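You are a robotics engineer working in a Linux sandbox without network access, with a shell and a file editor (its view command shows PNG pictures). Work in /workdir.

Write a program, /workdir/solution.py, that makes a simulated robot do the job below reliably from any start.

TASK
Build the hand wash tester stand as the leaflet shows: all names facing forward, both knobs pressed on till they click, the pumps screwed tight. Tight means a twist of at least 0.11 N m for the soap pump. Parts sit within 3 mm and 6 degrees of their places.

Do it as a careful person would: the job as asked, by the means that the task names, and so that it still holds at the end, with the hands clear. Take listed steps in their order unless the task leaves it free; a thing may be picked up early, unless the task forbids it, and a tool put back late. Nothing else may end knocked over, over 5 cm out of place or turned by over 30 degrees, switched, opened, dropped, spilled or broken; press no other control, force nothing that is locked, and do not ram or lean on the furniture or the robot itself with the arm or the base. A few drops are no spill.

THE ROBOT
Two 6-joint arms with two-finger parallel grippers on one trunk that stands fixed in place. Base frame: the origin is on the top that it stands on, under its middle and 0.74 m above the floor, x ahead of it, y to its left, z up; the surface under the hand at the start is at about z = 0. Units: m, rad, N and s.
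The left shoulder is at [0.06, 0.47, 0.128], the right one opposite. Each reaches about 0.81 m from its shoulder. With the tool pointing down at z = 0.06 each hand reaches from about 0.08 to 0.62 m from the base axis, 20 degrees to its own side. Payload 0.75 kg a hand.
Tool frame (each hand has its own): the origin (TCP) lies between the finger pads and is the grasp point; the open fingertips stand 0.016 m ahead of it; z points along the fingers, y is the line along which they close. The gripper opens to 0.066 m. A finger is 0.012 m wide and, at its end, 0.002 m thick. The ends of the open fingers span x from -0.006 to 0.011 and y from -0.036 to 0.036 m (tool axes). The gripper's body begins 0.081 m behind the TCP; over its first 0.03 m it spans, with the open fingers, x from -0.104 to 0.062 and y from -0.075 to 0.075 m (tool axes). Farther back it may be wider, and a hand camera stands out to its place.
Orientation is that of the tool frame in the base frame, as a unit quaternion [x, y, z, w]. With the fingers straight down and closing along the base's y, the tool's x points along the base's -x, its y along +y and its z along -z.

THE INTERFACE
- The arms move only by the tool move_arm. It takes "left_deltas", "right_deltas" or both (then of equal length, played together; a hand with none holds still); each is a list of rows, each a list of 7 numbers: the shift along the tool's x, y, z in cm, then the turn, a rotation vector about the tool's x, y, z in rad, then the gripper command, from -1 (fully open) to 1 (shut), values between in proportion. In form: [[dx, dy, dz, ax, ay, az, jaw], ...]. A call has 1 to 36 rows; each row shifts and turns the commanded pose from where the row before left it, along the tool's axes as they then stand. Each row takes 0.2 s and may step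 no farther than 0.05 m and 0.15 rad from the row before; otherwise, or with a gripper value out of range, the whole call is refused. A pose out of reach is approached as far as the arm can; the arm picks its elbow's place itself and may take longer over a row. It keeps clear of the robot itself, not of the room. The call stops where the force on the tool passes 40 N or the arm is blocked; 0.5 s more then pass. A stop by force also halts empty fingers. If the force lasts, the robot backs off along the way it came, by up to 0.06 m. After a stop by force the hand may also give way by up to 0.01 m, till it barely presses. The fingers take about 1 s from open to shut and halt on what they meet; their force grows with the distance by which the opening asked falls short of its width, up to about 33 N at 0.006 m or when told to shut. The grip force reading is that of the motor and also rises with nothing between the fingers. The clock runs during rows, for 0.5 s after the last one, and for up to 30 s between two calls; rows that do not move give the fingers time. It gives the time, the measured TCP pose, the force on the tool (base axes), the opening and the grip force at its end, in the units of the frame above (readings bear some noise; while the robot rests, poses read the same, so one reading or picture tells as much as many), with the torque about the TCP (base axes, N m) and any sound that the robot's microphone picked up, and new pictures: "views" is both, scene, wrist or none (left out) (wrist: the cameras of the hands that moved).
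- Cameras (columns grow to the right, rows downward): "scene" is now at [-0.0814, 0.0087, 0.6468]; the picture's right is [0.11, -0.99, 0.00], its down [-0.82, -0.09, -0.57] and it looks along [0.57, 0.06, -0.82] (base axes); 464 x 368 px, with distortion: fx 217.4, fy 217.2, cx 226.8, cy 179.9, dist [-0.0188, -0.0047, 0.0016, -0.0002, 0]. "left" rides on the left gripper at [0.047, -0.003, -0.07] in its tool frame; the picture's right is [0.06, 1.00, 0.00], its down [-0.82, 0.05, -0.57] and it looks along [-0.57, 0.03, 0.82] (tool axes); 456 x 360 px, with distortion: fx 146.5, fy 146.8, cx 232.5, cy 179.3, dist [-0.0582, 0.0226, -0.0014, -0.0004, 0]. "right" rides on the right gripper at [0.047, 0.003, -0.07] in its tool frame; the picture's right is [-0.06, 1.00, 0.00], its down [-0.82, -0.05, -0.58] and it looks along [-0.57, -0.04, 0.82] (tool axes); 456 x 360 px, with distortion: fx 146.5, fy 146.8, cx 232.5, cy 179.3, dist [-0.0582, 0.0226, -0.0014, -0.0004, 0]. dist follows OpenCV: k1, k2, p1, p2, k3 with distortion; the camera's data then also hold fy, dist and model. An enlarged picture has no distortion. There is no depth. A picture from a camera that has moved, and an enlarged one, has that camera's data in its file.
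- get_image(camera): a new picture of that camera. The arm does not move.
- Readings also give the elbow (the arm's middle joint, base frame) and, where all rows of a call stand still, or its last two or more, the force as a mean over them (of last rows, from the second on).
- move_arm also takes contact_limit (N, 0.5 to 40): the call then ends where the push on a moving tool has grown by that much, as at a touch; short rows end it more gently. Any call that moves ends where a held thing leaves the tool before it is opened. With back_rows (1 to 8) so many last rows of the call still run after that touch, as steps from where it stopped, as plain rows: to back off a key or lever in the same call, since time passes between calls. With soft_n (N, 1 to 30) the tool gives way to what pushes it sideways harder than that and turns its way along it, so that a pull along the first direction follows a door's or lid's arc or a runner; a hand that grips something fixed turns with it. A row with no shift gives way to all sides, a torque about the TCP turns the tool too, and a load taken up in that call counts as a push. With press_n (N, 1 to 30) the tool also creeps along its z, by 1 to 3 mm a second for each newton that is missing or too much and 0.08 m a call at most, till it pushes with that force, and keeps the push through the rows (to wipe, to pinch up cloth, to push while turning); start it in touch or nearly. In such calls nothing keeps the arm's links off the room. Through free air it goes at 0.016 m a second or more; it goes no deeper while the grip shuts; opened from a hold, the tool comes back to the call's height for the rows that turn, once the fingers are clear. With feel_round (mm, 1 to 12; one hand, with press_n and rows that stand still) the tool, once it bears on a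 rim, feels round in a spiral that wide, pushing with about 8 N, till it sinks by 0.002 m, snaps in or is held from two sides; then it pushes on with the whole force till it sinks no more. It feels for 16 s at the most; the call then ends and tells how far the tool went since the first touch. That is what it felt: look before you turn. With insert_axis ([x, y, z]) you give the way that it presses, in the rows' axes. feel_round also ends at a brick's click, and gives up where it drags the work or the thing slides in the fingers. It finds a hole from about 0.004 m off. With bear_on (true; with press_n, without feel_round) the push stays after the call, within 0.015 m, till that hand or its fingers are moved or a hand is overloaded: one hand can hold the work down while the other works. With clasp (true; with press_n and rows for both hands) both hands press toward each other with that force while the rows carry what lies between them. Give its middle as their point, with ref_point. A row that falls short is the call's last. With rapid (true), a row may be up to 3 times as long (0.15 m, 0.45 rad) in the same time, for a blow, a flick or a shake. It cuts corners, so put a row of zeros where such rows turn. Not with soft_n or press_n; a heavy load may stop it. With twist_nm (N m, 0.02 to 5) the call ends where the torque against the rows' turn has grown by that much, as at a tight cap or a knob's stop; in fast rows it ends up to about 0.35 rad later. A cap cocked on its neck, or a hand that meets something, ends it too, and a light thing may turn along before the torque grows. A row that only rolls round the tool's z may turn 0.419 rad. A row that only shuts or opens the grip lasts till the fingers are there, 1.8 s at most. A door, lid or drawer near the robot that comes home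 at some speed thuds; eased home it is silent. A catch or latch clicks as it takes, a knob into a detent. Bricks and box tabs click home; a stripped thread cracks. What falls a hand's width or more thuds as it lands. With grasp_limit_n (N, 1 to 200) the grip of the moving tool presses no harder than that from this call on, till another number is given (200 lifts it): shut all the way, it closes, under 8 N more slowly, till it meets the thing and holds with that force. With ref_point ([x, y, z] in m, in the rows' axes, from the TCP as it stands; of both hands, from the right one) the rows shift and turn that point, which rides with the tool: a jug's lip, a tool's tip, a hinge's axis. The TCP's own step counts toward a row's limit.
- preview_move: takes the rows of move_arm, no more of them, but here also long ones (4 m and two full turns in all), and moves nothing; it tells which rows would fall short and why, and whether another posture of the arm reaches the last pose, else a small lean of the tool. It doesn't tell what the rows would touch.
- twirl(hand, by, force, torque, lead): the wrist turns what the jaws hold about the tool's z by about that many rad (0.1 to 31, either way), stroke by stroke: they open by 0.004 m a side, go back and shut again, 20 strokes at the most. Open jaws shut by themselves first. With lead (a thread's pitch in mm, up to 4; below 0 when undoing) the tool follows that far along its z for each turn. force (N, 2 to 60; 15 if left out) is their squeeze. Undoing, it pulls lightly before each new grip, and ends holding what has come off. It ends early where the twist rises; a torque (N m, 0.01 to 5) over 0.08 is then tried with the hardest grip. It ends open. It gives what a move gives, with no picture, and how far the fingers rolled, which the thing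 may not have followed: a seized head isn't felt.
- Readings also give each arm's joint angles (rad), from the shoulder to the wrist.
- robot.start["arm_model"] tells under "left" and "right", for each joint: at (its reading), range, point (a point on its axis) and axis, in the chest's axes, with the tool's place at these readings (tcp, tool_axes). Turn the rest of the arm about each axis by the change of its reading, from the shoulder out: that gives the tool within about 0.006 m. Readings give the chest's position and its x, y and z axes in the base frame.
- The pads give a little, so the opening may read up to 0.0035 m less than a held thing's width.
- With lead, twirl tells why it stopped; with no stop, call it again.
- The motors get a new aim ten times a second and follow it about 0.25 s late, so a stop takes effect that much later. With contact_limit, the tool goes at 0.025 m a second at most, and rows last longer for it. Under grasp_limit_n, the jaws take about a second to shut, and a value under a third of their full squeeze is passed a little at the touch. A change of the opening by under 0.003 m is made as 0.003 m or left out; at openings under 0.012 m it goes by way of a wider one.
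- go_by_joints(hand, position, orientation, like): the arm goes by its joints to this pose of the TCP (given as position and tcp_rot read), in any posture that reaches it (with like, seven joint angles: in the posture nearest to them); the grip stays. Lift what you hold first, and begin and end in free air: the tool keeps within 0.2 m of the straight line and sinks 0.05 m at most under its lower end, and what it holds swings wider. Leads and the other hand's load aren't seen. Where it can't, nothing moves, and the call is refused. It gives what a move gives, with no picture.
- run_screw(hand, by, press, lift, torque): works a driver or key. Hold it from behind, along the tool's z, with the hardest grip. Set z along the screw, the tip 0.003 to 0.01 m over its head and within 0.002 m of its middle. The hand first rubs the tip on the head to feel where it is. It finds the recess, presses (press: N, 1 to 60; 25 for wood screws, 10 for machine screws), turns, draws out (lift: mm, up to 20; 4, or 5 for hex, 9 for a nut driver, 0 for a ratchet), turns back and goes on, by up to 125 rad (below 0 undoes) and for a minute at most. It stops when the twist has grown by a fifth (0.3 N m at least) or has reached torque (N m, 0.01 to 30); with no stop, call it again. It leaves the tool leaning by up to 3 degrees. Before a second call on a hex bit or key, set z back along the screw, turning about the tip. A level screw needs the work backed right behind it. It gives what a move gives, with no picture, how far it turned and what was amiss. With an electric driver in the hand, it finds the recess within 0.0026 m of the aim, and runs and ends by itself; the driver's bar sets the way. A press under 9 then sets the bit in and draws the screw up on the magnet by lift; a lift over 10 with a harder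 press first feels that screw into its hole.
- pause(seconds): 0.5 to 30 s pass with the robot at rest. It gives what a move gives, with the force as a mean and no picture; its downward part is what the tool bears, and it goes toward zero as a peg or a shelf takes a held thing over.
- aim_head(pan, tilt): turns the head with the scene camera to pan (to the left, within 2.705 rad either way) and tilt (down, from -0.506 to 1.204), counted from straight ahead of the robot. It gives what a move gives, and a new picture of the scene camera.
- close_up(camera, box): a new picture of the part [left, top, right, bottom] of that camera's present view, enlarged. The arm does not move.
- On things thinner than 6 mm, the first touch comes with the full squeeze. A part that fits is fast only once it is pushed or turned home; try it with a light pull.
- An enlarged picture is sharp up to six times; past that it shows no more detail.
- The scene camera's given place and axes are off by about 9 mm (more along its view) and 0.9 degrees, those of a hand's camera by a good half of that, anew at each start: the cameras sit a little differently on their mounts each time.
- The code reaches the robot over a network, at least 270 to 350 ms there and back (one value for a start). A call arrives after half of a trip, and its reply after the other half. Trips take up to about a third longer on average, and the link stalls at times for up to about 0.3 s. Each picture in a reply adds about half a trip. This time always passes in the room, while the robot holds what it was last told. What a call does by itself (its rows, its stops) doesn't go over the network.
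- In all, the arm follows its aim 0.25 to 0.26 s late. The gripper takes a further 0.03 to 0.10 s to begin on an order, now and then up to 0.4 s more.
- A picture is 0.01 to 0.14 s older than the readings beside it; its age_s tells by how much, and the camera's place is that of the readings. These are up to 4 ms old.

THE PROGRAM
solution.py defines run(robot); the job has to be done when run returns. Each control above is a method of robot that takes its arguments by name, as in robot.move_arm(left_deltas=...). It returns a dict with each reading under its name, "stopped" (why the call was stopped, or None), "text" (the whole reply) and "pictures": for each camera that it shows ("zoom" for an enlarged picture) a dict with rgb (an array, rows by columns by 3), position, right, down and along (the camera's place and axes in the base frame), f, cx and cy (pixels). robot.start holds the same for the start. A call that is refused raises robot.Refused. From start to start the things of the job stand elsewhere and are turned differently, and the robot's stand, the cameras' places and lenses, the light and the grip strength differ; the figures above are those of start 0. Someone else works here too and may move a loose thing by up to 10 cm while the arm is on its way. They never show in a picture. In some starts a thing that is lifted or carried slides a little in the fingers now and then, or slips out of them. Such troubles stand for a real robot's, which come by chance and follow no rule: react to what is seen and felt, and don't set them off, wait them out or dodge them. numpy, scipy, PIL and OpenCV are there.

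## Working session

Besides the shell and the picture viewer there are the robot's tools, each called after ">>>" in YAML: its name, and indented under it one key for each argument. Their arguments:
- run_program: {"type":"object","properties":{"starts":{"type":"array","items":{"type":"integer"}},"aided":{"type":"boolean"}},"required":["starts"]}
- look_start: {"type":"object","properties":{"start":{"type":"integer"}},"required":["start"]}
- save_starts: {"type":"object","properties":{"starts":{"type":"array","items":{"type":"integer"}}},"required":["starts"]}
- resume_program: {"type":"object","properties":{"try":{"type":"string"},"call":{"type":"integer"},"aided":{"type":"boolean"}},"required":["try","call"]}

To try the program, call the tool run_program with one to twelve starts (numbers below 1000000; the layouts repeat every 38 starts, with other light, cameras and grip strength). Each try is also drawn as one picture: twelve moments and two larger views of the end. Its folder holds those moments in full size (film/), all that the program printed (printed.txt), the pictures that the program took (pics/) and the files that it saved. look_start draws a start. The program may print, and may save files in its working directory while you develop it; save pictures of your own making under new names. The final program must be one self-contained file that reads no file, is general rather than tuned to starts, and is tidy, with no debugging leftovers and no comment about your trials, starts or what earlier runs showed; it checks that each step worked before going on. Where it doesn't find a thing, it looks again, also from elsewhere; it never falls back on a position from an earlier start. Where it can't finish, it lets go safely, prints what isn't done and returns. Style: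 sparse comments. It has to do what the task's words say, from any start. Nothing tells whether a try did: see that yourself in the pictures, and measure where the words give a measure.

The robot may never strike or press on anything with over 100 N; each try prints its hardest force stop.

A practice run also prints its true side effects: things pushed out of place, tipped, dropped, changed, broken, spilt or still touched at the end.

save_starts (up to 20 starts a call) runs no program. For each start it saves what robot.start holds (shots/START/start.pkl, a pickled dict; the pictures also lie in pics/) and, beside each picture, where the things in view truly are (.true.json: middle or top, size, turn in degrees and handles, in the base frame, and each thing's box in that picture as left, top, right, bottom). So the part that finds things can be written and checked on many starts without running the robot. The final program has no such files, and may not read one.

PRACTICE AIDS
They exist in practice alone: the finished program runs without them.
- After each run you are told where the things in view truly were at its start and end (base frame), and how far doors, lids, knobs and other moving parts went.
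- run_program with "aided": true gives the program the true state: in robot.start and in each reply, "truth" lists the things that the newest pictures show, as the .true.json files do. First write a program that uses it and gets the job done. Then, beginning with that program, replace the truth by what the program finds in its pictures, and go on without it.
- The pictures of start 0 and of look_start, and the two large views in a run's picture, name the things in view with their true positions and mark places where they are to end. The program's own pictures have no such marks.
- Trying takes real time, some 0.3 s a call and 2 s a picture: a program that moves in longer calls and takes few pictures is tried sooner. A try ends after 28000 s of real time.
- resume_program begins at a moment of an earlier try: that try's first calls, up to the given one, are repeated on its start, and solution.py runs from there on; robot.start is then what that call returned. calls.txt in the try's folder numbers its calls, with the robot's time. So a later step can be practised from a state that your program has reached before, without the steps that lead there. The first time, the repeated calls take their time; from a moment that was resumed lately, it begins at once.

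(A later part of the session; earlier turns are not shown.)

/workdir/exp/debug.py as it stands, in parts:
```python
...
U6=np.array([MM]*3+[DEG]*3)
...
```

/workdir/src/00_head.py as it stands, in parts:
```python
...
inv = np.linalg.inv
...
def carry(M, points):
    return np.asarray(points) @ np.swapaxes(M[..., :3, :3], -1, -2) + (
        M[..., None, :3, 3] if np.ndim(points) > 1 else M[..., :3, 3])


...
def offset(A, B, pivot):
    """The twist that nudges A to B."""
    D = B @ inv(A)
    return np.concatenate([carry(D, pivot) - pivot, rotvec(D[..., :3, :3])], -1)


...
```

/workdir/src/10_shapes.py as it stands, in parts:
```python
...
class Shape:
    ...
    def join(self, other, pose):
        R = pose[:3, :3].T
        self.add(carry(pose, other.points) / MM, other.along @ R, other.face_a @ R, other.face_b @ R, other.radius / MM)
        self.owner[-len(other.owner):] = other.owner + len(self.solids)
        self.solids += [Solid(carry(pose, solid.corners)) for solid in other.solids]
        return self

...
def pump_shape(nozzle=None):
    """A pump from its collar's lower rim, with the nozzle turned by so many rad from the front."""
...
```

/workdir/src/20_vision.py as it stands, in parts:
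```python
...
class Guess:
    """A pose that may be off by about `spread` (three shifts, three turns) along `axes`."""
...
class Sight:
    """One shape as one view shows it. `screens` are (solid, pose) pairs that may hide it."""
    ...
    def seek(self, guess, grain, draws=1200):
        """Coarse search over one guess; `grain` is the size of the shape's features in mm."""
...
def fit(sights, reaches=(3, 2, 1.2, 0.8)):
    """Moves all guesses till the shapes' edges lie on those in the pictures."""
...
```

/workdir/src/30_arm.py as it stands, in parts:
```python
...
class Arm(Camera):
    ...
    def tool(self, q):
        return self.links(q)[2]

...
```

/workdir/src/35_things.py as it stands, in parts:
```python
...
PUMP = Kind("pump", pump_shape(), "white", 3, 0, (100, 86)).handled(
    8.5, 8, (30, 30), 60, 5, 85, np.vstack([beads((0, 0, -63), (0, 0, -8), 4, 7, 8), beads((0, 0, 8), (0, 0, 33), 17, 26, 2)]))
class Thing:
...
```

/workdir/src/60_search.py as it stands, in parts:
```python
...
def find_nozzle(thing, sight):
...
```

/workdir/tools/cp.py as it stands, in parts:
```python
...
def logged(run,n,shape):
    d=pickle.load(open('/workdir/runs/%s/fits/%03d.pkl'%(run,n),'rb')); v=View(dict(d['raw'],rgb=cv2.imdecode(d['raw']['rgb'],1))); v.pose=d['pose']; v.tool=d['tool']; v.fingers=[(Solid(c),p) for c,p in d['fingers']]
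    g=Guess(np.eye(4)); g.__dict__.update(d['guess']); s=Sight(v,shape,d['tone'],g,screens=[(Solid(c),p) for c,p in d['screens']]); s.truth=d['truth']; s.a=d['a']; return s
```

```bash
cd /workdir; cat src/70_plan.py src/80_handling.py src/85_screwing.py
```

```text
# ---------------------------------------------------------------- choosing grasps

WIDE, NARROW = 0.014, 0.008  # how much wider than a thing the fingers open


def way_out(kind, pose):
    """The lift that frees a thing from where it rests."""
    return pose[:3, 2] * kind.hover if pose[2, 2] > 0.9 else 0.04 * Z


def usable_grasps(thing):
    """The grasps in which the hand touches the thing with its pads alone."""
    kind, usable = thing.kind, []
    for width in set(kind.widths[kind.widths < OPEN]):
        picks = np.flatnonzero(kind.widths == width)
        hands = inv(kind.grasps[picks]) @ shift(np.outer([0, -0.01, -0.025], Z))[:, None]
        gaps = clearance(place_balls(hands, hand_balls(width + 0.004)), [(s, np.eye(4)) for s in thing.shape.solids], floor=False)
        usable += list(picks[gaps.min(0) > 0])
    return np.array(usable, int)


def merits(room, arm, thing, poses, picks, slack=NARROW):
    """How good each grasp is for taking or leaving the thing at each pose; -inf where it can't be done."""
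    kind = thing.kind
    tools = poses[:, None] @ inv(kind.grasps[picks])
    merit = np.full(tools.shape[:2], -np.inf)
    level = np.abs(tools[..., 2, 1]) < (0.5 if thing.crooked and kind.sides else 0.2)
    for width in set(kind.widths[picks]):
        chosen = level & (tools[..., 2, 2] < -0.1) & (kind.widths[picks] == width)
        if not chosen.any():
            continue
        _, first, copies = np.unique(tools[chosen].round(4).reshape(-1, 16) + 0.0, True, True, axis=0)
        tool, lift = tools[chosen][first], way_out(kind, poses[0])
        q = arm.solve(np.array([tool @ shift(-f * kind.standoff * Z) for f in (0, 0.25, 0.55, 1)]
                               + [shift(f * lift) @ tool for f in (0.5, 1)]))
        leeway = np.minimum(arm.leeway(q).min(0), 0.9 - np.abs(q - q[0]).max((0, 2)))
        gap = np.full(len(tool), -1.0)
        if (leeway > 0.06).any():
            balls = arm.balls(q[:, leeway > 0.06], width + slack) * [1, 1, 1, 1.15]
            gap[leeway > 0.06] = clearance(balls, room.obstacles(thing), 0.012).min(0)
        worth = (np.log(np.maximum(gap, 1e-4) / 0.012) + 0.5 * np.log(np.clip(leeway, 1e-3, 0.35) / 0.35)
                 - 0.7 * between(tool[:, :3, 2], -Z) ** 2 - 3 * np.abs(tool[:, 2, 1]) - 0.1 * np.abs(q[0, :, 3])
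                 - 0.3 * (tool @ arm.mount)[:, 2, 2] - 0.5 * (width < 0.015))
        merit[chosen] = np.where(gap > 0.001, worth, -np.inf)[copies.ravel()]
    return merit


def best_carry(room, thing, takes, poses):
    """For each pose the best way to bring the thing there: (merit, arm, grasp's number)."""
    best = [(-np.inf, None, None)] * len(poses)
    for arm, (picks, taking) in takes.items():
        if len(picks):
            total = merits(room, arm, thing, poses, picks) + taking
            best = [max(old, (row.max(), arm, picks[row.argmax()]), key=lambda way: way[0]) for old, row in zip(best, total)]
    return best


def feasible(room, thing, poses):
    """For each arm the grasps that work at any of the poses, and their merits."""
    picks, ways = usable_grasps(thing), {}
    for arm in room.arms:
        merit = merits(room, arm, thing, poses, picks).max(0)
        ways[arm] = picks[merit > -np.inf], merit[merit > -np.inf]
    return ways


def free_spots(room, thing):
    """Places to set a thing down, those first that both arms reach well."""
    points, radius = table_grid(0.02), thing.kind.radius
    balls = np.append(points + 0.02 * Z, np.full((len(points), 1), 0.7 * radius if thing.kind is BOTTLE else radius), 1)
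    gaps = clearance(balls[:, None], room.obstacles(thing), floor=False)
    reach = np.max([norm(points - arm.shoulder, axis=1) for arm in room.arms], 0)
    spots = []
    for k in np.argsort(np.maximum(reach, 0.55) - 3 * gaps):
        if gaps[k] > 0.015 and points[k, 0] > 0.09 and all(norm(points[k] - other) > 0.05 for other in spots):
            spots.append(points[k])
    return spots[:14]


def staging_poses(thing, spot, rest):
    poses = shift(spot) @ spin(Z, circle(12)) @ rest
    return poses if carry(rest, thing.shape.corners)[:, 2].min() > -0.004 else poses[:0]


def plan_detour(room, thing, takes, goals):
    """Where to set a thing down so that it can be taken anew and brought to its place: (arm, grasp, pose)."""
    kind, wants, options = thing.kind, feasible(room, thing, goals), []
    rests = [rest for rest in kind.rests if rest[2, 3] < 0.01 or rest[2, 2] < 0.9]
    rests = [kind.resting(rest @ face) for rest in rests[:1 if kind is PUMP else 2] for face in kind.faces]
    rests = list({tuple(rest[2].round(3)): rest for rest in rests}.values())
    for spot in free_spots(room, thing):
        for rest in rests:
            poses = staging_poses(thing, spot, rest)
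            there = best_carry(room, thing, takes, poses) if len(poses) else []
            if any(arm for _, arm, _ in there):
                upright = rest[2, :3] @ goals[0, 2, :3]
                options += [(merit + max(onward[0], -30) + 2 * upright, arm, pick, pose) for (merit, arm, pick), onward, pose
                            in zip(there, best_carry(room, thing, wants, poses), poses) if arm]
        if sum(option[0] > -6 for option in options) > 8:
            break
    if not options:
        raise Failed(f"no hand can take the {thing.name}")
    note("detour", max(o[0] for o in options), len(options))
    return max(options, key=lambda option: option[0])[1:]


# ---------------------------------------------------------------- taking and placing

def reach_in(arm, tool, opening, distance):
    """Moves the open fingers along their own line to a grasp."""
    near = tool @ shift(-0.008 * Z)
    arm.jaw = opening
    arm.glide(tool @ shift(-distance * Z), near, step=0.008, dwell=2, contact_limit=18)
    arm.learn(near)
    arm.glide(tool, start=near, step=0.003)
    note("at grasp", offset(tool, arm.pose, tool[:3, 3]) / U6)


def take(room, arm, thing, pick):
    kind, grasp, width = thing.kind, thing.kind.grasps[pick], thing.kind.widths[pick]
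    back = shift(-kind.standoff * Z)
    arm.jaw = OPEN
    visit(room, arm, thing.pose @ inv(grasp) @ back)
    if not measure(room, thing, arm.shoot(thing.corners, 25), 6, 0.5):
        raise Lost(thing)
    slacks = [slack for slack in np.linspace(NARROW, WIDE, 4) if merits(room, arm, thing, thing.pose[None], [pick], slack) > -np.inf]
    if not slacks or pick not in usable_grasps(thing):
        raise Failed(f"the {thing.name} needs another grasp")
    tool = thing.pose @ inv(grasp)
    opening = width + slacks[-1]
    reach_in(arm, tool, opening, 0.85 * kind.standoff)
    arm.grip(0, grasp_limit_n=200)
    note("gripped", thing.name, arm.opening * 1000, arm.reading("gripper_force"))
    if not -0.005 < arm.opening - width < 0.003:
        let_go(room, arm, opening, kind.standoff)
        raise Failed(f"the fingers missed the {thing.name}")
    slid = carry(inv(arm.pose) @ thing.pose, kind.hold) - carry(grasp, kind.hold)
    arm.held, arm.grasp = thing, shift(slid * [1, 0, 1]) @ grasp
    lift, thing.pose, thing.placed = way_out(kind, thing.pose), None, False
    arm.glide(shift(lift) @ tool, step=0.008)
    see_held(room, arm, arm.shoot())


def let_go(room, arm, opening, distance):
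    thing, arm.held = arm.held, None
    if thing:
        thing.pose = arm.pose @ arm.grasp
    arm.grip(opening)
    arm.glide(arm.pose @ shift(-distance * Z), step=0.01)
    arm.jaw = OPEN


def check_hold(arm):
    if arm.opening < arm.held.kind.widths.min() - 0.006:
        thing, arm.held = arm.held, None
        raise Failed(f"the {thing.name} slipped out of the fingers")


def see_held(room, arm, view):
    """Updates how the held thing sits in the fingers."""
    check_hold(arm)
    thing, fits = arm.held, []
    pose = view.tool @ arm.grasp
    for spread in ((2, 0.5, 2, 0.3, 0.3, 0.3), (4, 0.6, 4, 1.5, 8, 1.5)):
        guess = Guess(pose, spread, carry(pose, thing.kind.hold), view.tool[:3, :3])
        fits.append(Sight(view, thing.shape, thing.tone, guess, screens=room.screens()))
        fits[-1].seek(guess, 0.7 * spread[0], 800)
        fit(fits[-1:], (2, 1.2, 0.8))
    sight = fits[int(fits[1].share > max(fits[0].share + 0.08, 0.7))]
    note("held", thing.name, [round(float(s.share), 2) for s in fits], sight.count, offset(arm.grasp, inv(view.tool) @ sight.thing.pose, carry(arm.grasp, thing.kind.hold)) / U6, show=[sight])
    if sight.share > 0.55:
        arm.grasp = inv(view.tool) @ sight.thing.pose
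    return [(solid, view.tool @ arm.grasp) for solid in thing.shape.solids]


def insert(room, arm, seat):
    """Lines the held thing up over its seat by the hand's camera and feels it in."""
    thing, kind = arm.held, arm.held.kind

    def tool_at(height):
        return room.base.pose @ seat @ shift(height * Z) @ inv(arm.grasp)

    def look():
        view = arm.shoot()
        if not see_base(room, view, see_held(room, arm, view)):
            raise Lost(room.base)

    visit(room, arm, tool_at(kind.hover))
    for attempt in range(4):
        look()
        top = tool_at(kind.entry + 0.012)
        arm.glide(tool_at(0.95 * kind.hover), top, step=0.006, dwell=2)
        arm.learn(top)
        look()
        inward = 0.001 * unit((arm.shoulder - top[:3, 3]) * [1, 1, 0])  # a push sends the soft arm outward
        arm.glide(*[shift(inward) @ tool_at(kind.entry + h) for h in (0.007, -0.006)], start=top, step=0.003)
        note("before", offset(tool_at(0), arm.pose, carry(room.base.pose @ seat, np.zeros(3))) / U6)
        feeling = {"feel_round": 6 + attempt} if (arm.pose - tool_at(kind.entry))[2, 3] > -0.004 else {}
        arm.press(28 if kind is KNOB else 10, 3 if feeling else 12, **feeling)
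        note("felt", offset(tool_at(0), arm.pose, carry(room.base.pose @ seat, np.zeros(3))) / U6, arm.opening * 1000)
        if (arm.pose - tool_at(0))[2, 3] < (0.0035 + 0.004 * attempt if kind is PUMP else 0.4 * kind.entry):
            return let_go(room, arm, arm.opening + NARROW, kind.standoff)
        arm.glide(shift(0.6 * kind.entry * Z) @ arm.pose, tool_at(kind.hover), step=0.006)
    raise Failed(f"the {thing.name} won't go in")


def set_down(room, arm, pose):
    thing, kind = arm.held, arm.held.kind
    visit(room, arm, shift(0.035 * Z) @ pose @ inv(arm.grasp))
    see_held(room, arm, arm.shoot())
    near = shift(0.008 * Z) @ pose @ inv(arm.grasp)
    arm.glide(near, step=0.006, dwell=2)
    arm.learn(near)
    arm.glide(shift(-0.0095 * Z) @ near, start=near, step=0.003)
    let_go(room, arm, arm.opening + NARROW, kind.standoff)
    thing.pose, thing.rest, thing.crooked = pose, kind.resting(pose), False
    if not measure(room, thing, arm.shoot(thing.corners, 25), 5, 0.5):
        raise Lost(thing)


def free_seats(room, thing):
    """The poses on the base that the thing may end in."""
    kind = thing.kind
    if kind.sides:
        return thing.seat @ (kind.faces if kind is BAR else inv(kind.faces[[np.argmax(thing.evidence)]]))
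    taken = [other.seat[0, 3] for other in room.all(kind) if other.placed]
    xs = [x for x in (POST_X if kind is KNOB else POCKET_X) if not np.isclose(x * MM, taken).any()]
    return np.concatenate([seat(x, ROW_Y, THREAD_TOP if kind is PUMP else BAR_Z + BAR_THICKNESS) @ spin(Z, circle(16)) for x in xs])


def bring(room, thing):
    """Moves a thing to its seat, or else to a place from where that can be done."""
    if thing.pose is None:
        raise Failed(f"the {thing.name} is nowhere to be seen")
    find_front(room, thing)
    seats = free_seats(room, thing)
    goals, takes = room.base.pose @ seats, feasible(room, thing, thing.pose[None])
    ways = [(merit + 15 * norm(goal[:3, 3] - thing.middle), merit, arm, pick, seat) for (merit, arm, pick), goal, seat
            in zip(best_carry(room, thing, takes, goals), goals, seats) if arm]
    if ways and thing.front_known:
        _, merit, arm, pick, seat = max(ways, key=lambda way: way[0])
        note("bring", thing.name, arm.name, merit, (thing.pose @ inv(thing.kind.grasps[pick]))[:3, 2], (room.base.pose @ seat @ inv(thing.kind.grasps[pick]))[:3, 2])
        take(room, arm, thing, pick)
        insert(room, arm, seat)
        thing.seat, thing.placed, thing.pose = seat, True, room.base.pose @ seat
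    else:
        arm, pick, pose = plan_detour(room, thing, takes, goals)
        note("stage", thing.name, arm.name, pose[:3, 3])
        take(room, arm, thing, pick)
        set_down(room, arm, pose)


# ---------------------------------------------------------------- screwing pumps on

THREAD, PITCH = 4 * np.pi, 0.004 / (2 * np.pi)


def nozzle_angle(pump):
    """How far the nozzle of a pump on the stand is turned from the front, anticlockwise."""
    return wrap(heading(pump.seat[:3, 0]) + (pump.nozzle or 0))


def reseat(room, pump, angle, depth):
    pump.seat = shift((*pump.seat[:2, 3], THREAD_TOP * MM - depth)) @ spin(Z, angle)
    pump.pose, pump.nozzle = room.base.pose @ pump.seat, 0


def see_pump(room, arm, pump):
    """Looks down on a pump on its bottle. Returns how it stands on the base."""
    if not see_base(room, arm.shoot()):
        raise Lost(room.base)
    view, screens = arm.shoot(carry(pump.pose, cage(26, 26, 0, 42, 0, 2)[:, :3])), room.screens(pump)
    expected, fits = pump.nozzle or 0, []
    guess = Guess(pump.pose, (1, 1, 2, 3, 3, 0))
    sight = Sight(view, PUMP.shape, "white", guess, screens=screens)
    sight.seek(guess, 2, 600)
    fit([sight])
    find_nozzle(pump, sight)
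    for nozzle in (expected, pump.nozzle or 0):
        turned = Guess(guess.pose @ spin(Z, nozzle), (1, 1, 2, 2, 2, 8))
        fits.append(Sight(view, pump_shape(0), "white", turned, screens=screens))
        fit(fits[-1:], (2, 1.2, 0.8))
    best = fits[int(fits[1].share > fits[0].share + 0.04)]
    stands = inv(room.base.pose) @ best.thing.pose
    note("pump", [round(float(s.share), 2) for s in fits], offset(pump.seat @ spin(Z, expected), stands, pump.seat[:3, 3]) / U6, show=[best])
    if best.share < 0.45:
        pump.placed = pump.failures % 3 < 2
        raise Failed("the pump isn't seen on its bottle")
    return stands


def over_collar(room, arm, pump, back):
    """Where to grip the collar from above: beside the nozzle, with room to turn `back` and then far on."""
    angles = heading(pump.pose[:3, 1]) + (pump.nozzle or 0) + np.add.outer([0, np.pi], np.linspace(-0.3, 0.3, 13)).ravel()
    tools = shift(pump.pose[:3, 3] + 0.022 * Z) @ spin(Z, angles) @ spin(Y, np.pi) @ shift(-0.002 * X)
    q = arm.solve(tools)
    spare = q[:, 5] - back - JOINT_LOW[5] - 0.03
    cost = np.where(arm.leeway(q - arm.zero) > 0.02, np.where(spare - arm.zero[5] > 0, spare, 7 - spare), np.inf)
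    if cost.min() == np.inf:
        raise Failed("no hand reaches over that pump")
    return tools[np.argmin(cost)]


def roll(arm, angle, **options):
    """Turns the gripped collar, as far as the wrist can. Returns how far, and whether it met a stop."""
    start = arm.q[5]
    angle = np.clip(angle, *(np.array([JOINT_LOW[5] + 0.02, JOINT_HIGH[5] - 0.02]) + arm.zero[5] - start))
    reply = arm.press(3, int(abs(angle) / 0.1) + 8, angle, **options)
    return arm.q[5] - start, "torque" in (reply["stopped"] or "")


def screw(room, pump):
    """Turns a pump back till its nozzle faces the front, then on till it is tight, with a new grip for each stroke."""
    arm = min(room.arms, key=lambda arm: norm(arm.shoulder - pump.middle))
    above, wound, started = shift(0.05 * Z), 0.0, False
    visit(room, arm, above @ over_collar(room, arm, pump, -nozzle_angle(pump) % (2 * np.pi)))
    for stroke in range(8):
        stands = see_pump(room, arm, pump)
        reseat(room, pump, heading(stands[:3, 0]), wound * PITCH)
        back = 0 if started else (0.03 - nozzle_angle(pump)) % (2 * np.pi) - 0.03
        tool = over_collar(room, arm, pump, back)
        room.travel(arm, above @ tool, 0.008)
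        reach_in(arm, tool, 0.042, 0.045)
        arm.grip(0, grasp_limit_n=12)
        note("collar", arm.opening * 1000, (arm.pose - tool)[:3, 3] / MM, back, wound, pump_truth(room, pump))
        turned, tight = 0, False
        if back > 0.03:
            turned, _ = roll(arm, -back)
            note("back", turned, (arm.pose - tool)[:3, 3] / MM, pump_truth(room, pump))
        started = back + turned < 0.06
        if started:
            on, tight = roll(arm, 2 * np.pi, twist_nm=0.16)
            turned, wound = turned + on, wound + on
            note("on", on, wound, tight, (arm.pose - tool)[:3, 3] / MM, pump_truth(room, pump))
            tight = tight and roll(arm, 0.2, twist_nm=0.2)[1]
        reseat(room, pump, nozzle_angle(pump) - turned, wound * PITCH)
        let_go(room, arm, 0.04, 0.05)
        if tight:
            see_pump(room, arm, pump)
            pump.done = True
            return
```

```bash
cd /workdir; for f in exp/debug.py exp/e7.py exp/e8.py exp/e9.py tools/mk.sh tools/dbg.sh tools/fits.py tools/cp.py tools/plan_test.py tools/found.py tools/dev.py; do echo "#### $f"; cat $f; done
```

```text
#### exp/debug.py
import pickle, time, os
np.set_printoptions(precision=2,suppress=True,linewidth=220)
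U6=np.array([MM]*3+[DEG]*3)
LOG=[]; _out=open('debug.txt','w'); _now=[0,0]; TRUTH={}; _n=[0]; _t0=time.time()
def note(*a,show=None):
    tag=''
    if show:
        _n[0]+=1; tag='#%d'%_n[0]; im=(np.clip(show[0].view.rgb/2,0,1)**0.7*255).astype(np.uint8)
        for si in show:
            if not len(getattr(si,'points',[])): continue
            uv=si.pixels(si.points); good=getattr(si,'good',[])
            if len(good)!=len(uv): good=np.ones(len(uv),bool)
            for p,g in zip(uv,good): cv2.circle(im,tuple(int(x) for x in np.clip(p*16,-1e5,1e5)),9,(0,255,0) if g else (255,0,0),-1,cv2.LINE_AA,4)
        cv2.putText(im,tag+' '+' '.join(x for x in a if isinstance(x,str)),(2,12),0,.45,(255,255,0))
        os.makedirs('fits',exist_ok=True); si=show[0]; v=si.view
        if hasattr(v,'raw'): pickle.dump(dict(a=a,raw=dict(v.raw,rgb=cv2.imencode('.png',v.raw['rgb'])[1]),pose=v.pose,tool=getattr(v,'tool',None),fingers=[(x.corners,p) for x,p in v.fingers],tone=si.tone_name,guess=si.thing.__dict__,screens=[(x.corners,p) for x,p in si.screens],truth=TRUTH.get('now')),open('fits/%03d.pkl'%_n[0],'wb'))
        cv2.imwrite('fits/%03d.jpg'%_n[0],im[...,::-1],[1,93])
    print('[%d %.0fs]'%tuple(_now)+tag,*[round(float(x),3) if isinstance(x,(float,np.floating)) else x for x in a],file=_out,flush=True)
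_call=Link.call
def _logged(self,name,**k):
    _now[0]+=1
    r=_call(self,name,**k); _now[1]=self.state['time_s']
    if 'truth' in r: TRUTH['now']=r['truth']; TRUTH.setdefault('all',{}).update({(t['name'],*t['centre']):t for t in r['truth']})
    extra=[l for l in r['text'].split('\n') if not l.startswith(('left_','right_','chest','head pan','time_s','left joints allow','right joints allow')) and 'times; it has' not in l and l.strip()]
    if extra and name not in('get_image','go_by_joints','aim_head'): note('   >>',name,{a:b for a,b in k.items() if 'deltas' not in a and a!='insert_axis'},' | '.join(extra).replace('; the commanded pose is now the measured one','.').replace('it sank and bears again, or is held from two sides','SANK').replace(' tool went since the first touch',''))
    return r
Link.call=_logged
def frozen(x):
    if isinstance(x,View): return dict(x.__dict__,rgb=x.rgb.astype(np.float16),fingers=[(s.corners,p) for s,p in x.fingers],maps={},raw=None)
    return type(x)(frozen(y) for y in x) if isinstance(x,(list,tuple)) else x
def dump(room):
    pickle.dump(dict(log=frozen(LOG),truth=list(TRUTH.get('all',{}).values()),things=[(t.name,t.pose,t.evidence) for t in room.things]),open('log.pkl','wb'))
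    note('real time',time.time()-_t0,'cpu',time.process_time())
_AK=('zero','mount','nominal_mount','aim','jaw','bias','grasp','wide','pick','origin')
def checkpoint(room):
    th=[{k:v for k,v in t.__dict__.items() if k!='kind'} for t in room.things]
    arms=[dict({k:frozen(getattr(a,k)) for k in _AK},held=room.things.index(a.held) if a.held else None) for a in room.arms]
    pickle.dump((th,arms,room.head.error,frozen(room.head.wide)),open('cp_%d.pkl'%_now[0],'wb')); note('CHECKPOINT',_now[0])
def thawed(d):
    v=View.__new__(View); v.__dict__.update(d); v.rgb=v.rgb.astype(np.float32); v.fingers=[(Solid(c),p) for c,p in d['fingers']]; v.maps={}; return v
def restore(robot,run,call):
    th,arms,err,wide=pickle.load(open('/workdir/runs/%s/cp_%d.pkl'%(run,call),'rb'))
    class R: start=pickle.load(open('/workdir/shots/4/start.pkl','rb'))
    room=Room(R); room.link.robot=robot; room.link.state=robot.start; _now[0]=call
    room.link.call('pause',seconds=.5); room.unseen=[]
    for t,d in zip(room.things,th): t.__dict__.update(d)
    for a,d in zip(room.arms,arms): a.__dict__.update(d); a.wide=thawed(d['wide']); a.held=None if d['held'] is None else room.things[d['held']]
    room.head.error,room.head.wide=err,thawed(wide)
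    return room
def pump_truth(room,t):
    if 'now' not in TRUTH: return ''
    r=room.link.call('get_image',camera='scene')
    x=min([x for x in r['truth'] if 'pump' in x['name']],key=lambda x:norm(np.array(x['centre'])-t.middle)); return x['centre'],x['yaw'],x['tilt']
#### exp/e7.py
def run(robot):
    room=Room(robot)
    for a in room.arms: a.take_over()
    room.park()
    room.head.wide=View(room.link.call('aim_head',pan=0,tilt=1.0)['pictures']['scene'])
    assert find_base(room)
    room.base.pose=levelled(room.base.pose)
    print(calibrate(room,room.base))
    find_base(room)
    refresh(room,[]); room.all(BAR_REST)[0].pose=levelled(room.all(BAR)[0].pose)
    for t in room.all(BOTTLE)[::-1]+room.all(TILE)[::-1]+room.all(BAR):
        for i in range(3):
            if t.placed: break
            refresh(room,[t]); checkpoint(room)
            try: bring(room,t)
            except Failed as f:
                note('FAILED',str(f)); print(f)
                if any(a.held for a in room.arms): raise
    refresh(room,[]); checkpoint(room); room.head.shoot(room.base.corners); dump(room)
#### exp/e8.py
def run(robot):
    room=restore(robot,RUN,CALL)
    for t in room.all(BOTTLE)[::-1]+room.all(TILE)[::-1]+room.all(BAR)+room.all(KNOB)+room.all(PUMP)[:1]:
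        for i in range(3):
            if t.placed: break
            refresh(room,[t]); checkpoint(room)
            try: bring(room,t)
            except Failed as f:
                note('FAILED',str(f)); print(f)
                if any(a.held for a in room.arms): return
        if not t.placed: return
    refresh(room,[]); checkpoint(room); room.head.shoot(room.base.corners); dump(room)
#### exp/e9.py
def run(robot):
    room=restore(robot,RUN,CALL)
    for t in room.all(PUMP)[:2]:
        for i in range(5):
            if t.done: break
            refresh(room,[t]); checkpoint(room)
            try: (screw if t.placed else bring)(room,t)
            except Failed as f:
                note('FAILED',str(f)); print(f)
                if any(a.held for a in room.arms) or t.placed: return
    room.park(); checkpoint(room)
#### tools/mk.sh
#!/bin/sh
# mk.sh eN [run call]
cd /workdir; (cat src/*.py exp/debug.py; echo "RUN,CALL='$2',${3:-0}"; cat exp/$1.py) > solution.py; python -m py_compile solution.py
#### tools/dbg.sh
#!/bin/sh
# dbg.sh run_start [from-call] [to-call]
awk -v a=${2:-0} -v b=${3:-99999} '{n=substr($1,2)+0} n>=a && n<=b' /workdir/runs/$1/debug.txt | sed -E 's/(base.*\]) \[.*\]$/\1/; s/ +/ /g; s/\[ /[/g; s/([0-9]\.[0-9])[0-9]([] ])/\1\2/g; s/^\[([0-9]+) [0-9]+s\]/\1/' | cut -c1-220
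#### tools/fits.py
# fits.py run cols  start:n,n  start:n ...
import sys,cv2,numpy as np
sys.path.insert(0,'/workdir/tools')
from common import grid,save
ims=[]
for a in sys.argv[3:]:
    s,ns=a.split(':')
    for n in ns.split(','): ims.append(cv2.imread('/workdir/runs/%03d_start%s/fits/%03d.jpg'%(int(sys.argv[1]),s,int(n)))[...,::-1])
save(grid(ims,int(sys.argv[2])))
#### tools/cp.py
# offline: room from a checkpoint, views from pics
exec(open('/workdir/tools/dev.py').read())
import os,json; os.makedirs('/tmp/w',exist_ok=True); os.chdir('/tmp/w'); exec(open('/workdir/exp/debug.py').read())
class Dummy:
    start=pickle.load(open('/workdir/shots/4/start.pkl','rb')); Refused=KeyError
    def pause(**k): return Dummy.start
def room_at(run,call): return restore(Dummy,run,call)
def pic(run,name):
    f='/workdir/runs/%s/pics/%s'%(run,name); d=json.load(open(f+'.json')); d['rgb']=cv2.imread(f+'.png')[...,::-1]; return View(d)
def logged(run,n,shape):
    d=pickle.load(open('/workdir/runs/%s/fits/%03d.pkl'%(run,n),'rb')); v=View(dict(d['raw'],rgb=cv2.imdecode(d['raw']['rgb'],1))); v.pose=d['pose']; v.tool=d['tool']; v.fingers=[(Solid(c),p) for c,p in d['fingers']]
    g=Guess(np.eye(4)); g.__dict__.update(d['guess']); s=Sight(v,shape,d['tone'],g,screens=[(Solid(c),p) for c,p in d['screens']]); s.truth=d['truth']; s.a=d['a']; return s
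#### tools/plan_test.py
exec(open('/workdir/tools/dev.py').read())
import os; os.chdir('/tmp/w'); exec(open('/workdir/exp/debug.py').read())
class R: start=pickle.load(open('/workdir/shots/4/start.pkl','rb'))
for st in (1,14):
  room=Room(R); room.unseen=[]
  for t,(n,p,ev) in zip(room.things,load(9,st)['things']): t.pose=p; t.evidence=ev
  for t in room.all(BOTTLE)[::-1]+room.all(TILE)[::-1]+room.all(BAR)+room.all(KNOB)+room.all(PUMP):
    t0=time.time(); seats=free_seats(room,t); goals=room.base.pose@seats; takes=feasible(room,t,t.pose[None]); B=best_carry(room,t,takes,goals)
    k=np.argmax([b[0]+15*norm(g[:3,3]-t.middle) for b,g in zip(B,goals)]); m,arm,pick=B[k]; tilt=lambda P:round(between((P@inv(t.kind.grasps[pick]))[:3,2],-Z)/DEG)
    if arm: print(t.name,arm.name,'%.1f'%m,tilt(t.pose),tilt(goals[k]),'%.1fs'%(time.time()-t0),end=' | ')
    else: arm,pick,pose=plan_detour(room,t,takes,goals); print(t.name,'DETOUR',arm.name,pose[:3,3],'%.1fs'%(time.time()-t0),end=' | ')
    t.seat=seats[k]; t.placed=True; room.follow_base()
  print()
#### tools/found.py
exec(open('/workdir/tools/dev.py').read())
for d in sorted(glob.glob('/workdir/runs/%03d_*'%int(sys.argv[1]))):
    try: L=pickle.load(open(d+'/log.pkl','rb'))
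    except: print(d,'no log'); continue
    E=[]
    for t,(n,p,ev) in zip(make_things(),L['things']):
        if p is None or n=='leaflet': continue
        m=carry(p,t.kind.middle); c=[x for x in L['truth'] if x['name'].split()[-1]==n.split()[-1] and (t.tone not in COLOURS or t.tone in x['name'])]
        if not c: continue
        x=min(c,key=lambda x:norm(x['centre']-m)); F=p@t.kind.faces[np.argmax(ev)]
        E.append((n,(m-x['centre'])/MM,wrap(heading(F[:3,0])-x['yaw']*DEG)/DEG if t.kind.name_zone or n=='base' else 0))
    g=np.median([e[1] for e in E],0)
    print(d[14:],'gauge',g,open(d+'/printed.txt').read()[-200:].replace('\n',' '),[(n,(e-g).round(),round(y)) for n,e,y in E if norm(e-g)>(9 if n=='pump' else 3.5) or abs(y)>3],open(d+'/debug.txt').readlines()[-1].strip())
#### tools/dev.py
# loads src/*.py into this namespace, plus drawing helpers
import glob, pickle, sys, time
for _f in sorted(glob.glob('/workdir/src/*.py')): exec(compile(open(_f).read(),_f,'exec'))
sys.path.insert(0,'/workdir/tools')
from common import load, save, grid, tpose, gam, up, lg
np.set_printoptions(precision=2,suppress=True,linewidth=200)
U6=np.array([MM]*3+[DEG]*3)
def views(L,tag):
    out=[]
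    for n,k,r in L:
        if k.get('tag')==tag:
            v=View(list(r['pictures'].values())[0]); v.k=k; v.truth=r.get('truth'); out.append(v)
    return out
def draw(sights,s=2,crop=False):
    im=up((np.clip(sights[0].view.rgb/2,0,1)**0.7*255).astype(np.uint8),s)
    for si in sights:
        if not hasattr(si,'points') or not len(si.points): continue
        uv=si.pixels(si.points); good=getattr(si,'good',np.ones(len(uv),bool))
        if len(good)!=len(uv): good=np.ones(len(uv),bool)
        for p,g in zip(uv,good): cv2.circle(im,tuple(int(x) for x in np.clip(((p+.5)*s-.5)*16,-1e5,1e5)),16,(0,255,0) if g else (255,0,0),-1,cv2.LINE_AA,4)
    return im
def geometry_step(sights,make,p,lens=True):
    """one Gauss-Newton step on shape parameters (dict), poses marginalised"""
    keys=list(p); shapes=[make({**p,k:p[k]+0.02}) for k in keys]; s0=make(p)
    n=len(keys)+4; H=np.eye(n)*1e-2; b=np.zeros(n); rms=[]
    if not lens: H[-4:-1,-4:-1]*=1e9
    for s in sights:
        uv=s.pixels(s.points); m=s.misses(uv); J=[]
        eye=carry(inv(s.thing.pose),s.camera.pose[:3,3])
        if not len(m): continue
        d=unit(s.points-s0.points[s.index])
        for sh in shapes:
            P=s.points+sh.points[s.index]-s0.points[s.index]+d*(sh.radius-s0.radius)[s.index,None]
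            J.append((s.misses(s.pixels(P))-m)/0.02)
        z=s.view.focal[0]/146.5
        J+= [s.normal[:,0]*z,s.normal[:,1]*z,np.sum((uv-s.view.centre)*s.normal,1)*0.01,s.outline*1.0]
        J=np.array(J); K=np.vstack([(s.misses(s.varied(s.points,g,g.u+1e-3*np.eye(6)))-m)/1e-3 for g in (s.thing,s.camera)])
        w=s.weight/(1+(m/np.maximum(0.7,0.3*s.scale))**2)**2*4
        A=(K*w)@K.T+np.eye(12)*0.2; C=(J*w)@K.T
        H+=(J*w)@J.T-C@inv(A)@C.T; b+=J@(w*m)-C@inv(A)@(K@(w*m)); rms.append(np.sqrt(np.sum(w*m*m)/w.sum()))
    d=-np.linalg.solve(H,b); sd=np.sqrt(np.diag(inv(H)))
    print('rms %.3f'%np.mean(rms),' '.join('%s=%.2f(%.2f)'%(k,p[k]+d[i],sd[i]) for i,k in enumerate(keys)),'cx,cy,f%,bloom',d[-4:],sd[-4:])
    return {k:p[k]+d[i] for i,k in enumerate(keys)}
```

View /workdir/start0/pics/000_scene.png

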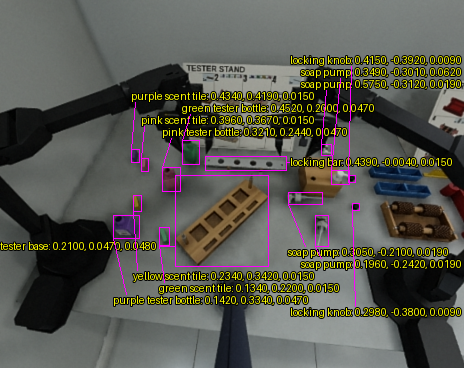

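```bash
cd /workdir; tools/dbg.sh 020_start4 330 430; ls runs; ls shots/0 shots/0/pics; cat tools/common.py | head -60
```

```text
358#1 base 0.825 456 [0.1 3.5 0.4 -0.0 0.0 -0.6]
358 CHECKPOINT 358
360#2 base 0.833 275 [-0.4 0.5 1.0 -0.1 0.1 -0.2]
361#3 pump [0.94, 0.9] [-0.0 0.5 -1.1 0.8 -0.3 -0.5]
364 at grasp [0.3 0.4 0.1 0.0 -0.0 -0.1]
366 collar 29.2 [-0.2 0.9 -0.1] 1.188 0.0 ([0.328, 0.106, 0.085], -155.0, 1)
369 back -1.1 [9.9 5.8 -3.1] ([0.325, 0.104, 0.085], -152.0, 2)
370 >> move_arm {'press_n': 3, 'twist_nm': 0.16} stopped in row 7 (left hand): the held thing left the tool.
372 on 0.512 0.512 False [19.4 2.9 -2.8] ([0.322, 0.102, 0.085], -112.0, 4)
375#4 base 0.859 535 [-1.2 0.0 -0.5 -0.2 0.0 0.1]
376#5 pump [0.88, 0.9] [1.1 2. -0.1 4.3 -0.6 -39.0]
379 at grasp [0.7 -0.9 0.0 -0.1 -0.0 -0.1]
381 collar 29.4 [0.1 -0.9 0.2] 0 0.512 ([0.327, 0.106, 0.085], -155.0, 1)
385 on 5.846 6.358 False [-0.5 -2.5 -5.1] ([0.325, 0.103, 0.081], -128.0, 0)
388#6 base 0.861 304 [0.1 -0.1 0.1 0.4 -0.4 0.0]
389#7 pump [0.98, 0.9] [-0.7 1.0 0.1 0.0 -0.0 2.7]
392 at grasp [-0.9 0.5 -0.0 0.0 0.0 0. ]
394 collar 29.2 [-0.1 -0.0 0.2] 0 6.358 ([0.325, 0.103, 0.081], -128.0, 1)
398 on 3.545 9.903 False [-2.5 -0.3 -2.6] ([0.332, 0.094, 0.079], 30.0, 2)
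401#8 base 0.879 282 [0.2 -0.6 0.2 0.1 -0.4 -0.1]
402#9 pump [0.99, 0.9] [-0.8 1.7 0.1 -0.5 -0.0 1.0]
406 at grasp [-0.9 0.8 0.6 0.1 0.1 -0.0]
408 collar 29.2 [-0.8 0.4 0.7] 0 9.903 ([0.331, 0.095, 0.079], 30.0, 0)
410 >> move_arm {'press_n': 3, 'twist_nm': 0.16} stopped in row 10 (left hand): the torque grew by the amount asked.
412 on 3.877 13.7 True [1.1 -1.1 -4.4] ([0.328, 0.106, 0.077], -156.0, 1)
413 >> move_arm {'press_n': 3, 'twist_nm': 0.2} stopped in row 5 (left hand): the torque grew by the amount asked.
417#10 base 0.729 315 [-0.0 0.8 0.9 -0.0 0.4 0.0]
418#11 pump [0.91, 0.9] [-0.3 0.4 -0.8 0.1 -0.7 -0.4]
420#12 base 0.846 424 [1.3 -0.5 -0.6 -0.2 0.1 0.0]
420 CHECKPOINT 420
420 bring pump right -2.888 [0.6 -0.0 -0.7] [0.7 0.3 -0.5 ]
422#13 measure pump 0.782 1.0 [1.2 2.4 3.9 -0.1 -1.8 -0.6]
424 at grasp [-0.6 -0.7 0.0 0.0 0.1 -0.2 ]
425 gripped pump 29.0 33.3
427#14 held pump [0.6, 0.4] 59 [5.2 0.0 1.8 -0.0 -0.0 -0.0]
429#15 held pump [0.45, 0.4] 40 [-3.6 -0.0 1.2 0.0 0. 0.0]
429#16 base 0.8 125 [-1.9 0.2 0.1 0. -0.0 -0.1]
001_start0
003_start1
004_start1
005_start1
005_start4
005_start7
006_start4
007_start4
008_start4
009_start0
009_start1
009_start14
009_start17
009_start7
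009_start9
010_start4
011_start4
012_start4
013_start4
014_start4
015_start4
016_start4
017_start4
018_start4
019_start4
020_start4
shots/0:
pics
start.pkl

shots/0/pics:
000_left.json
000_left.png
000_left.true.json
000_right.json
000_right.png
000_right.true.json
000_scene.json
000_scene.png
000_scene.true.json
import numpy as np, pickle, cv2, glob, sys
from scipy.spatial.transform import Rotation as Rot
from PIL import Image
np.set_printoptions(precision=4,suppress=True,linewidth=180)
def rx(a): return Rot.from_rotvec([a,0,0]).as_matrix()
def ry(a): return Rot.from_rotvec([0,a,0]).as_matrix()
def rz(a): return Rot.from_rotvec([0,0,a]).as_matrix()
def T(R,p):
    M=np.eye(4); M[:3,:3]=R; M[:3,3]=p; return M
def ap(M,P): return np.asarray(P)@M[:3,:3].T+M[:3,3]
def ex(v): return T(Rot.from_rotvec(v[3:6]).as_matrix(),v[:3])
def lg(M): return np.r_[M[:3,3],Rot.from_matrix(M[:3,:3]).as_rotvec()]
inv=np.linalg.inv
class Cam:
    def __init__(s,c):
        s.rgb=c['rgb']; s.f=c['f']; s.fy=c.get('fy',c['f']); s.cx=c['cx']; s.cy=c['cy']; s.dist=np.array(c.get('dist',[0]*5),float)
        R=np.array([c['right'],c['down'],c['along']]).T
        s.pose=T(Rot.from_matrix(R).as_matrix(),c['position'])
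    def proj(s,P,pose=None):
        Q=ap(inv(s.pose if pose is None else pose),P); x=Q[...,0]/Q[...,2]; y=Q[...,1]/Q[...,2]
        k1,k2,p1,p2,k3=s.dist; r=x*x+y*y; k=1+k1*r+k2*r*r
        return np.stack([s.cx+s.f*(x*k+2*p1*x*y+p2*(r+2*x*x)),s.cy+s.fy*(y*k+p1*(r+2*y*y)+2*p2*x*y)],-1)
def load(n,st="*"):
    d=glob.glob(f'/workdir/runs/{n:03d}_start{st}')[0]
    return pickle.load(open(d+'/log.pkl','rb'))
def ortho(cam,M,xr,yr,z,res=0.00025,pose=None):
    X,Y=np.meshgrid(np.arange(xr[0],xr[1],res),np.arange(yr[1],yr[0],-res))
    uv=cam.proj(ap(M,np.stack([X,Y,X*0+z],-1)),pose).astype(np.float32)
    return cv2.remap(cam.rgb,uv[...,0],uv[...,1],cv2.INTER_CUBIC)
def save(im,n='a'): Image.fromarray(np.ascontiguousarray(im)).save(f'/workdir/view/{n}.png')
def grid(ims,cols):
    h=max(i.shape[0] for i in ims); w=max(i.shape[1] for i in ims); rows=(len(ims)+cols-1)//cols
    M=np.zeros((rows*h,min(cols,len(ims))*w,3),np.uint8)
    for k,i in enumerate(ims): M[k//cols*h:k//cols*h+i.shape[0],k%cols*w:k%cols*w+i.shape[1]]=i
    return M
def pics(L,tag):
    out=[]
    for n,k,r in L:
        if k.get('tag')==tag:
            c=Cam(list(r['pictures'].values())[0]); c.k=k; c.truth=r.get('truth'); out.append(c)
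    return out
def ruled(im,xr,yr,res,step=0.02):
    im=im.copy()
    for x in np.arange(np.ceil(xr[0]/step)*step,xr[1]-1e-9,step):
        u=int(round((x-xr[0])/res)); im[::6,min(u,im.shape[1]-1)]=(255,0,0); cv2.putText(im,'%d'%round(x*1000),(u,12),0,0.4,(255,255,0))
    for y in np.arange(np.ceil(yr[0]/step+1e-6)*step,yr[1],step):
        v=int(round((yr[1]-y)/res)); im[min(v,im.shape[0]-1),::6]=(255,0,0); cv2.putText(im,'%d'%round(y*1000),(0,v),0,0.4,(255,255,0))
    return im
def tpose(truth,name,i=0):
    t=[t for t in truth if t['name']==name][i]
    return T(rz(np.radians(t['yaw'])),[*t['centre'][:2],t['foot_top_z'][0]])
gam=lambda im:(255*(im/255.)**0.6).astype(np.uint8)
up=lambda im,s=2:cv2.resize(im,None,fx=s,fy=s,interpolation=cv2.INTER_CUBIC)
```

```bash
cd /workdir; grep -h "held pump" runs/01[7-9]_start4/debug.txt runs/020_start4/debug.txt | cut -c1-150; tools/dbg.sh 020_start4 429 445; python tools/fits.py 20 3 4:13,14,15,17
```

```text
[338 910s]#27 held pump [0.62, 0.51] 90 [-0.44 -0.42 -0.34  0.08  0.06 -0.43]
[340 918s]#28 held pump [0.81, 0.56] 118 [ 1.35  0.23 -1.39  0.01  0.06 -0.1 ]
[342 922s]#30 held pump [0.82, 0.43] 74 [-0.33  0.23  0.39 -0.01 -0.02  0.02]
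[347 936s]#32 held pump [0.8, 0.57] 112 [ 0.14 -0.04 -0.77  0.01 -0.   -0.09]
[349 941s]#34 held pump [0.71, 0.5] 52 [-0.23  0.2   0.28 -0.   -0.05 -0.01]
[354 955s]#36 held pump [0.84, 0.57] 119 [-0.   -0.18 -0.46  0.02  0.01 -0.14]
[356 960s]#38 held pump [0.77, 0.58] 60 [-0.06  0.18  0.2  -0.   -0.06 -0.02]
[361 987s]#40 held pump [0.78, 0.53] 109 [-0.22  0.02 -0.14 -0.02 -0.04  0.07]
[363 992s]#42 held pump [0.67, 0.57] 52 [ 0.19  0.03 -0.07 -0.   -0.05 -0.  ]
[339 912s]#2 held pump [0.6, 0.55] 84 [ 0.72  0.19 -0.64  0.    0.07 -0.01]
[341 919s]#3 held pump [0.77, 0.84] 107 [ 0.01 -0.   -0.05  0.    0.02 -0.  ]
[343 924s]#5 held pump [0.7, 0.83] 62 [-2.07 -0.02  3.12  0.07  3.85 -0.17]
[348 951s]#7 held pump [0.65, 0.81] 109 [ 0.31 -0.02  1.   -0.19  0.79  1.69]
[350 956s]#9 held pump [0.78, 0.42] 57 [-0.39 -0.05  0.27  0.    0.   -0.03]
[427 1165s]#14 held pump [0.6, 0.48] 59 [ 5.28  0.05  1.86 -0.01 -0.05 -0.01]
[429 1174s]#15 held pump [0.45, 0.4] 40 [-3.67 -0.04  1.25  0.01  0.    0.01]
[431 1178s]#17 held pump [0.36, 0.54] 27 [-4.45  0.14  0.82  0.01  0.04 -0.01]
429#15 held pump [0.45, 0.4] 40 [-3.6 -0.0 1.2 0.0 0. 0.0]
429#16 base 0.8 125 [-1.9 0.2 0.1 0. -0.0 -0.1]
431#17 held pump [0.36, 0.5] 27 [-4.4 0.1 0.8 0.0 0.0 -0.0]
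431#18 base 0.9 103 [0.3 0.2 -0.0 0.0 -0.1 0.0]
432 before [3.5 -0.0 7.1 0.6 -0.4 -0.1 ]
433 >> move_arm {'press_n': 10, 'feel_round': 6} the right: [0.0018, 0.0045, -0.0052]
434 felt [5.1 4.1 1.9 0.3 -0.7 -0.7] 28.8
438#19 base 0.8 401 [1.5 -0.7 1.6 -0.0 0.2 0.0]
438 CHECKPOINT 438
440#20 base 0.908 366 [-1.0 0.4 0.9 -0.0 0.3 -0.1]
441#21 pump [0.9, 0.9] [-0.6 -0.5 0.0 0.4 -0.3 -2. ]
444 at grasp [-0.2 0.9 -1.5 0.2 0.0 0.0]
```

View /workdir/view/a.png

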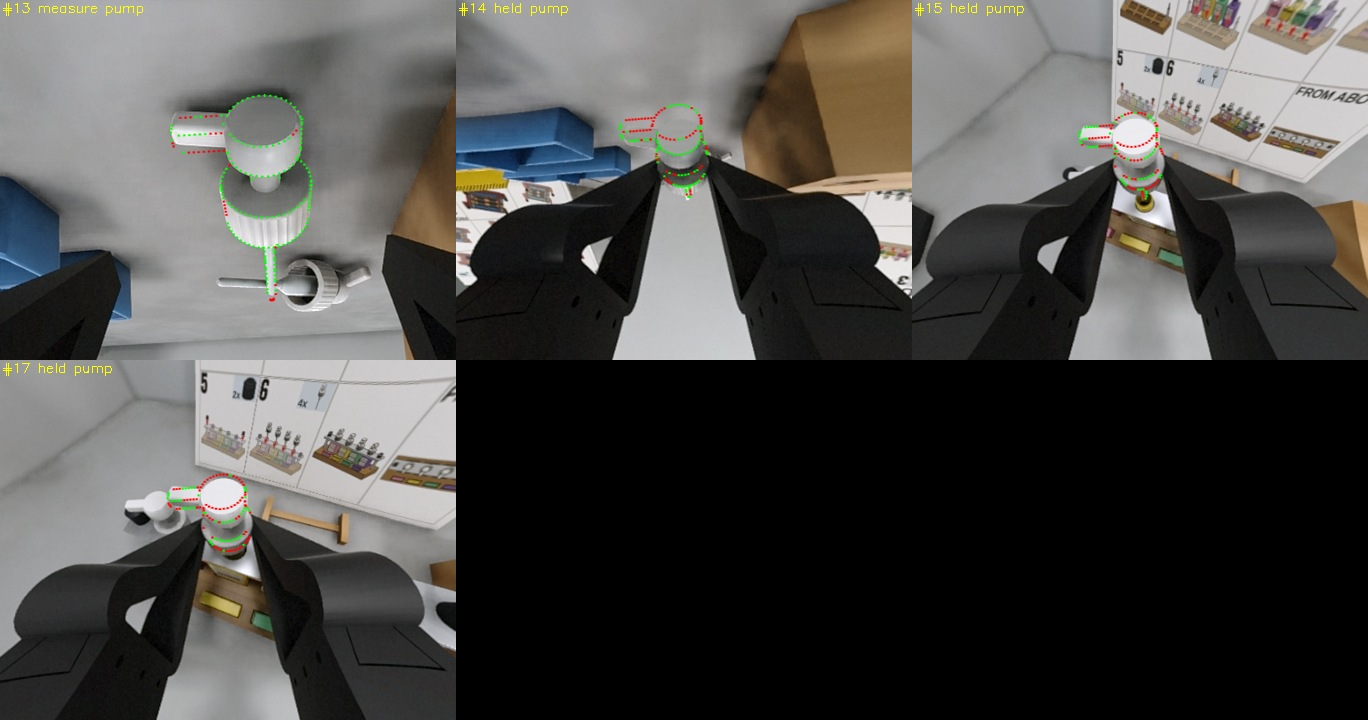

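```bash
cd /workdir; cat > /tmp/h.py <<'E'
exec(open('/workdir/tools/cp.py').read())
# held pump: hypotheses from the pose expected at the grasp
for run,ns,noz in (('020_start4',(14,15,17),None),('019_start4',(2,3,5,7,9),None),('018_start4',(2,3,5,7,9),None),('017_start4',(27,28,30,32,34),None)):
    try: s0=logged(run,ns[0],pump_shape())
    except Exception as e: continue
    if s0.a[0]!='held': continue
    g0=inv(s0.view.tool)@s0.thing.start
    t=Thing(PUMP); s=logged(run,ns[1],pump_shape()); s.thing=Guess(s.view.tool@g0); find_nozzle(t,s)
    for n in ns:
        s=logged(run,n,t.shape); v=s.view; pose=v.tool@g0; out=[]
        for spread in ((0.7,0.5,0.7,.3,.3,.3),(2,0.5,2,0.3,0.3,0.3),(1,.5,1,1,5,1),(4,0.6,4,1.5,8,1.5)):
            guess=Guess(pose,spread,carry(pose,PUMP.hold),v.tool[:3,:3]); si=Sight(v,t.shape,'white',guess,screens=s.screens)
            if spread[0]>.8: si.seek(guess,0.7*max(spread[0],2),800)
            fit([si],(2,1.2,0.8) if spread[0]>.8 else (1.2,.8))
            out.append('%.2f %s'%(si.share,(offset(g0,inv(v.tool)@guess.pose,carry(g0,PUMP.hold))/U6)[[0,2,4]].round(1)))
        print(run,n,' | '.join(out))
E
python /tmp/h.py
```

```text
020_start4 14 0.69 [-0.3 -0.3 -0. ] | 0.52 [ 5.1  2.4 -0. ] | 0.53 [ 3.5  1.5 -7.1] | 0.51 [10.9 12.2 17.7]
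020_start4 15 0.64 [-0.3 -0.2 -0. ] | 0.64 [-0.3 -0.3 -0. ] | 0.66 [-0.4 -0.2 -0. ] | 0.60 [ 2.5  3.8 12. ]
020_start4 17 0.61 [-0.3 -0.1  0. ] | 0.51 [-0.7  1.8  0. ] | 0.52 [0.3 0.  2.6] | 0.59 [ 2.   4.2 10.6]
018_start4 2 0.63 [0. 0. 0.] | 0.67 [ 0.7 -0.6  0.1] | 0.64 [ 0.3 -0.4  0.9] | 0.54 [ 6.6  8.4 -5. ]
018_start4 3 0.81 [ 0.1 -0.1 -0. ] | 0.81 [ 0.7 -0.8  0. ] | 0.80 [ 0.4 -0.5  0.6] | 0.54 [-3.6  6.5 16.5]
018_start4 5 0.78 [ 0.1 -0.  -0.1] | 0.77 [ 0.2 -0.1 -0.1] | 0.81 [ 0.2  0.1 -1.2] | 0.54 [-2.1  4.  20.5]
018_start4 7 0.56 [ 0.1  0.4 -0. ] | 0.75 [ 0.5  0.7 -0. ] | 0.82 [0.5 0.4 0.1] | 0.66 [-4.5  7.  21.3]
018_start4 9 0.77 [0.5 0.6 0. ] | 0.76 [ 0.4  1.  -0. ] | 0.78 [ 0.4  0.9 -0.9] | 0.55 [-2.   5.4 19.6]
017_start4 27 0.71 [-0.5 -0.2  0. ] | 0.63 [-0.4 -0.4  0.1] | 0.69 [-0.1 -0.8  0.8] | 0.49 [ 8.1  6.6 -4.8]
017_start4 28 0.77 [-0.3 -0.3  0. ] | 0.79 [ 0.1 -0.8  0. ] | 0.81 [-0.2 -0.6  0.3] | 0.61 [-5.3  7.4 16.9]
017_start4 30 0.76 [-0.  -0.4  0. ] | 0.76 [ 0.2 -0.9 -0. ] | 0.80 [ 0.1 -0.6 -0.1] | 0.42 [-3.7  3.3 22.3]
017_start4 32 0.82 [-0.2 -0.5  0. ] | 0.78 [ 0.2 -1.5  0. ] | 0.81 [-0.1 -1.1 -0.6] | 0.59 [-4.1  5.7 17.8]
017_start4 34 0.72 [-0.2 -0.4 -0. ] | 0.69 [ 0.2 -1.2 -0.1] | 0.82 [-0.5 -0.5 -1.9] | 0.50 [-0.3  1.4 18.9]
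```

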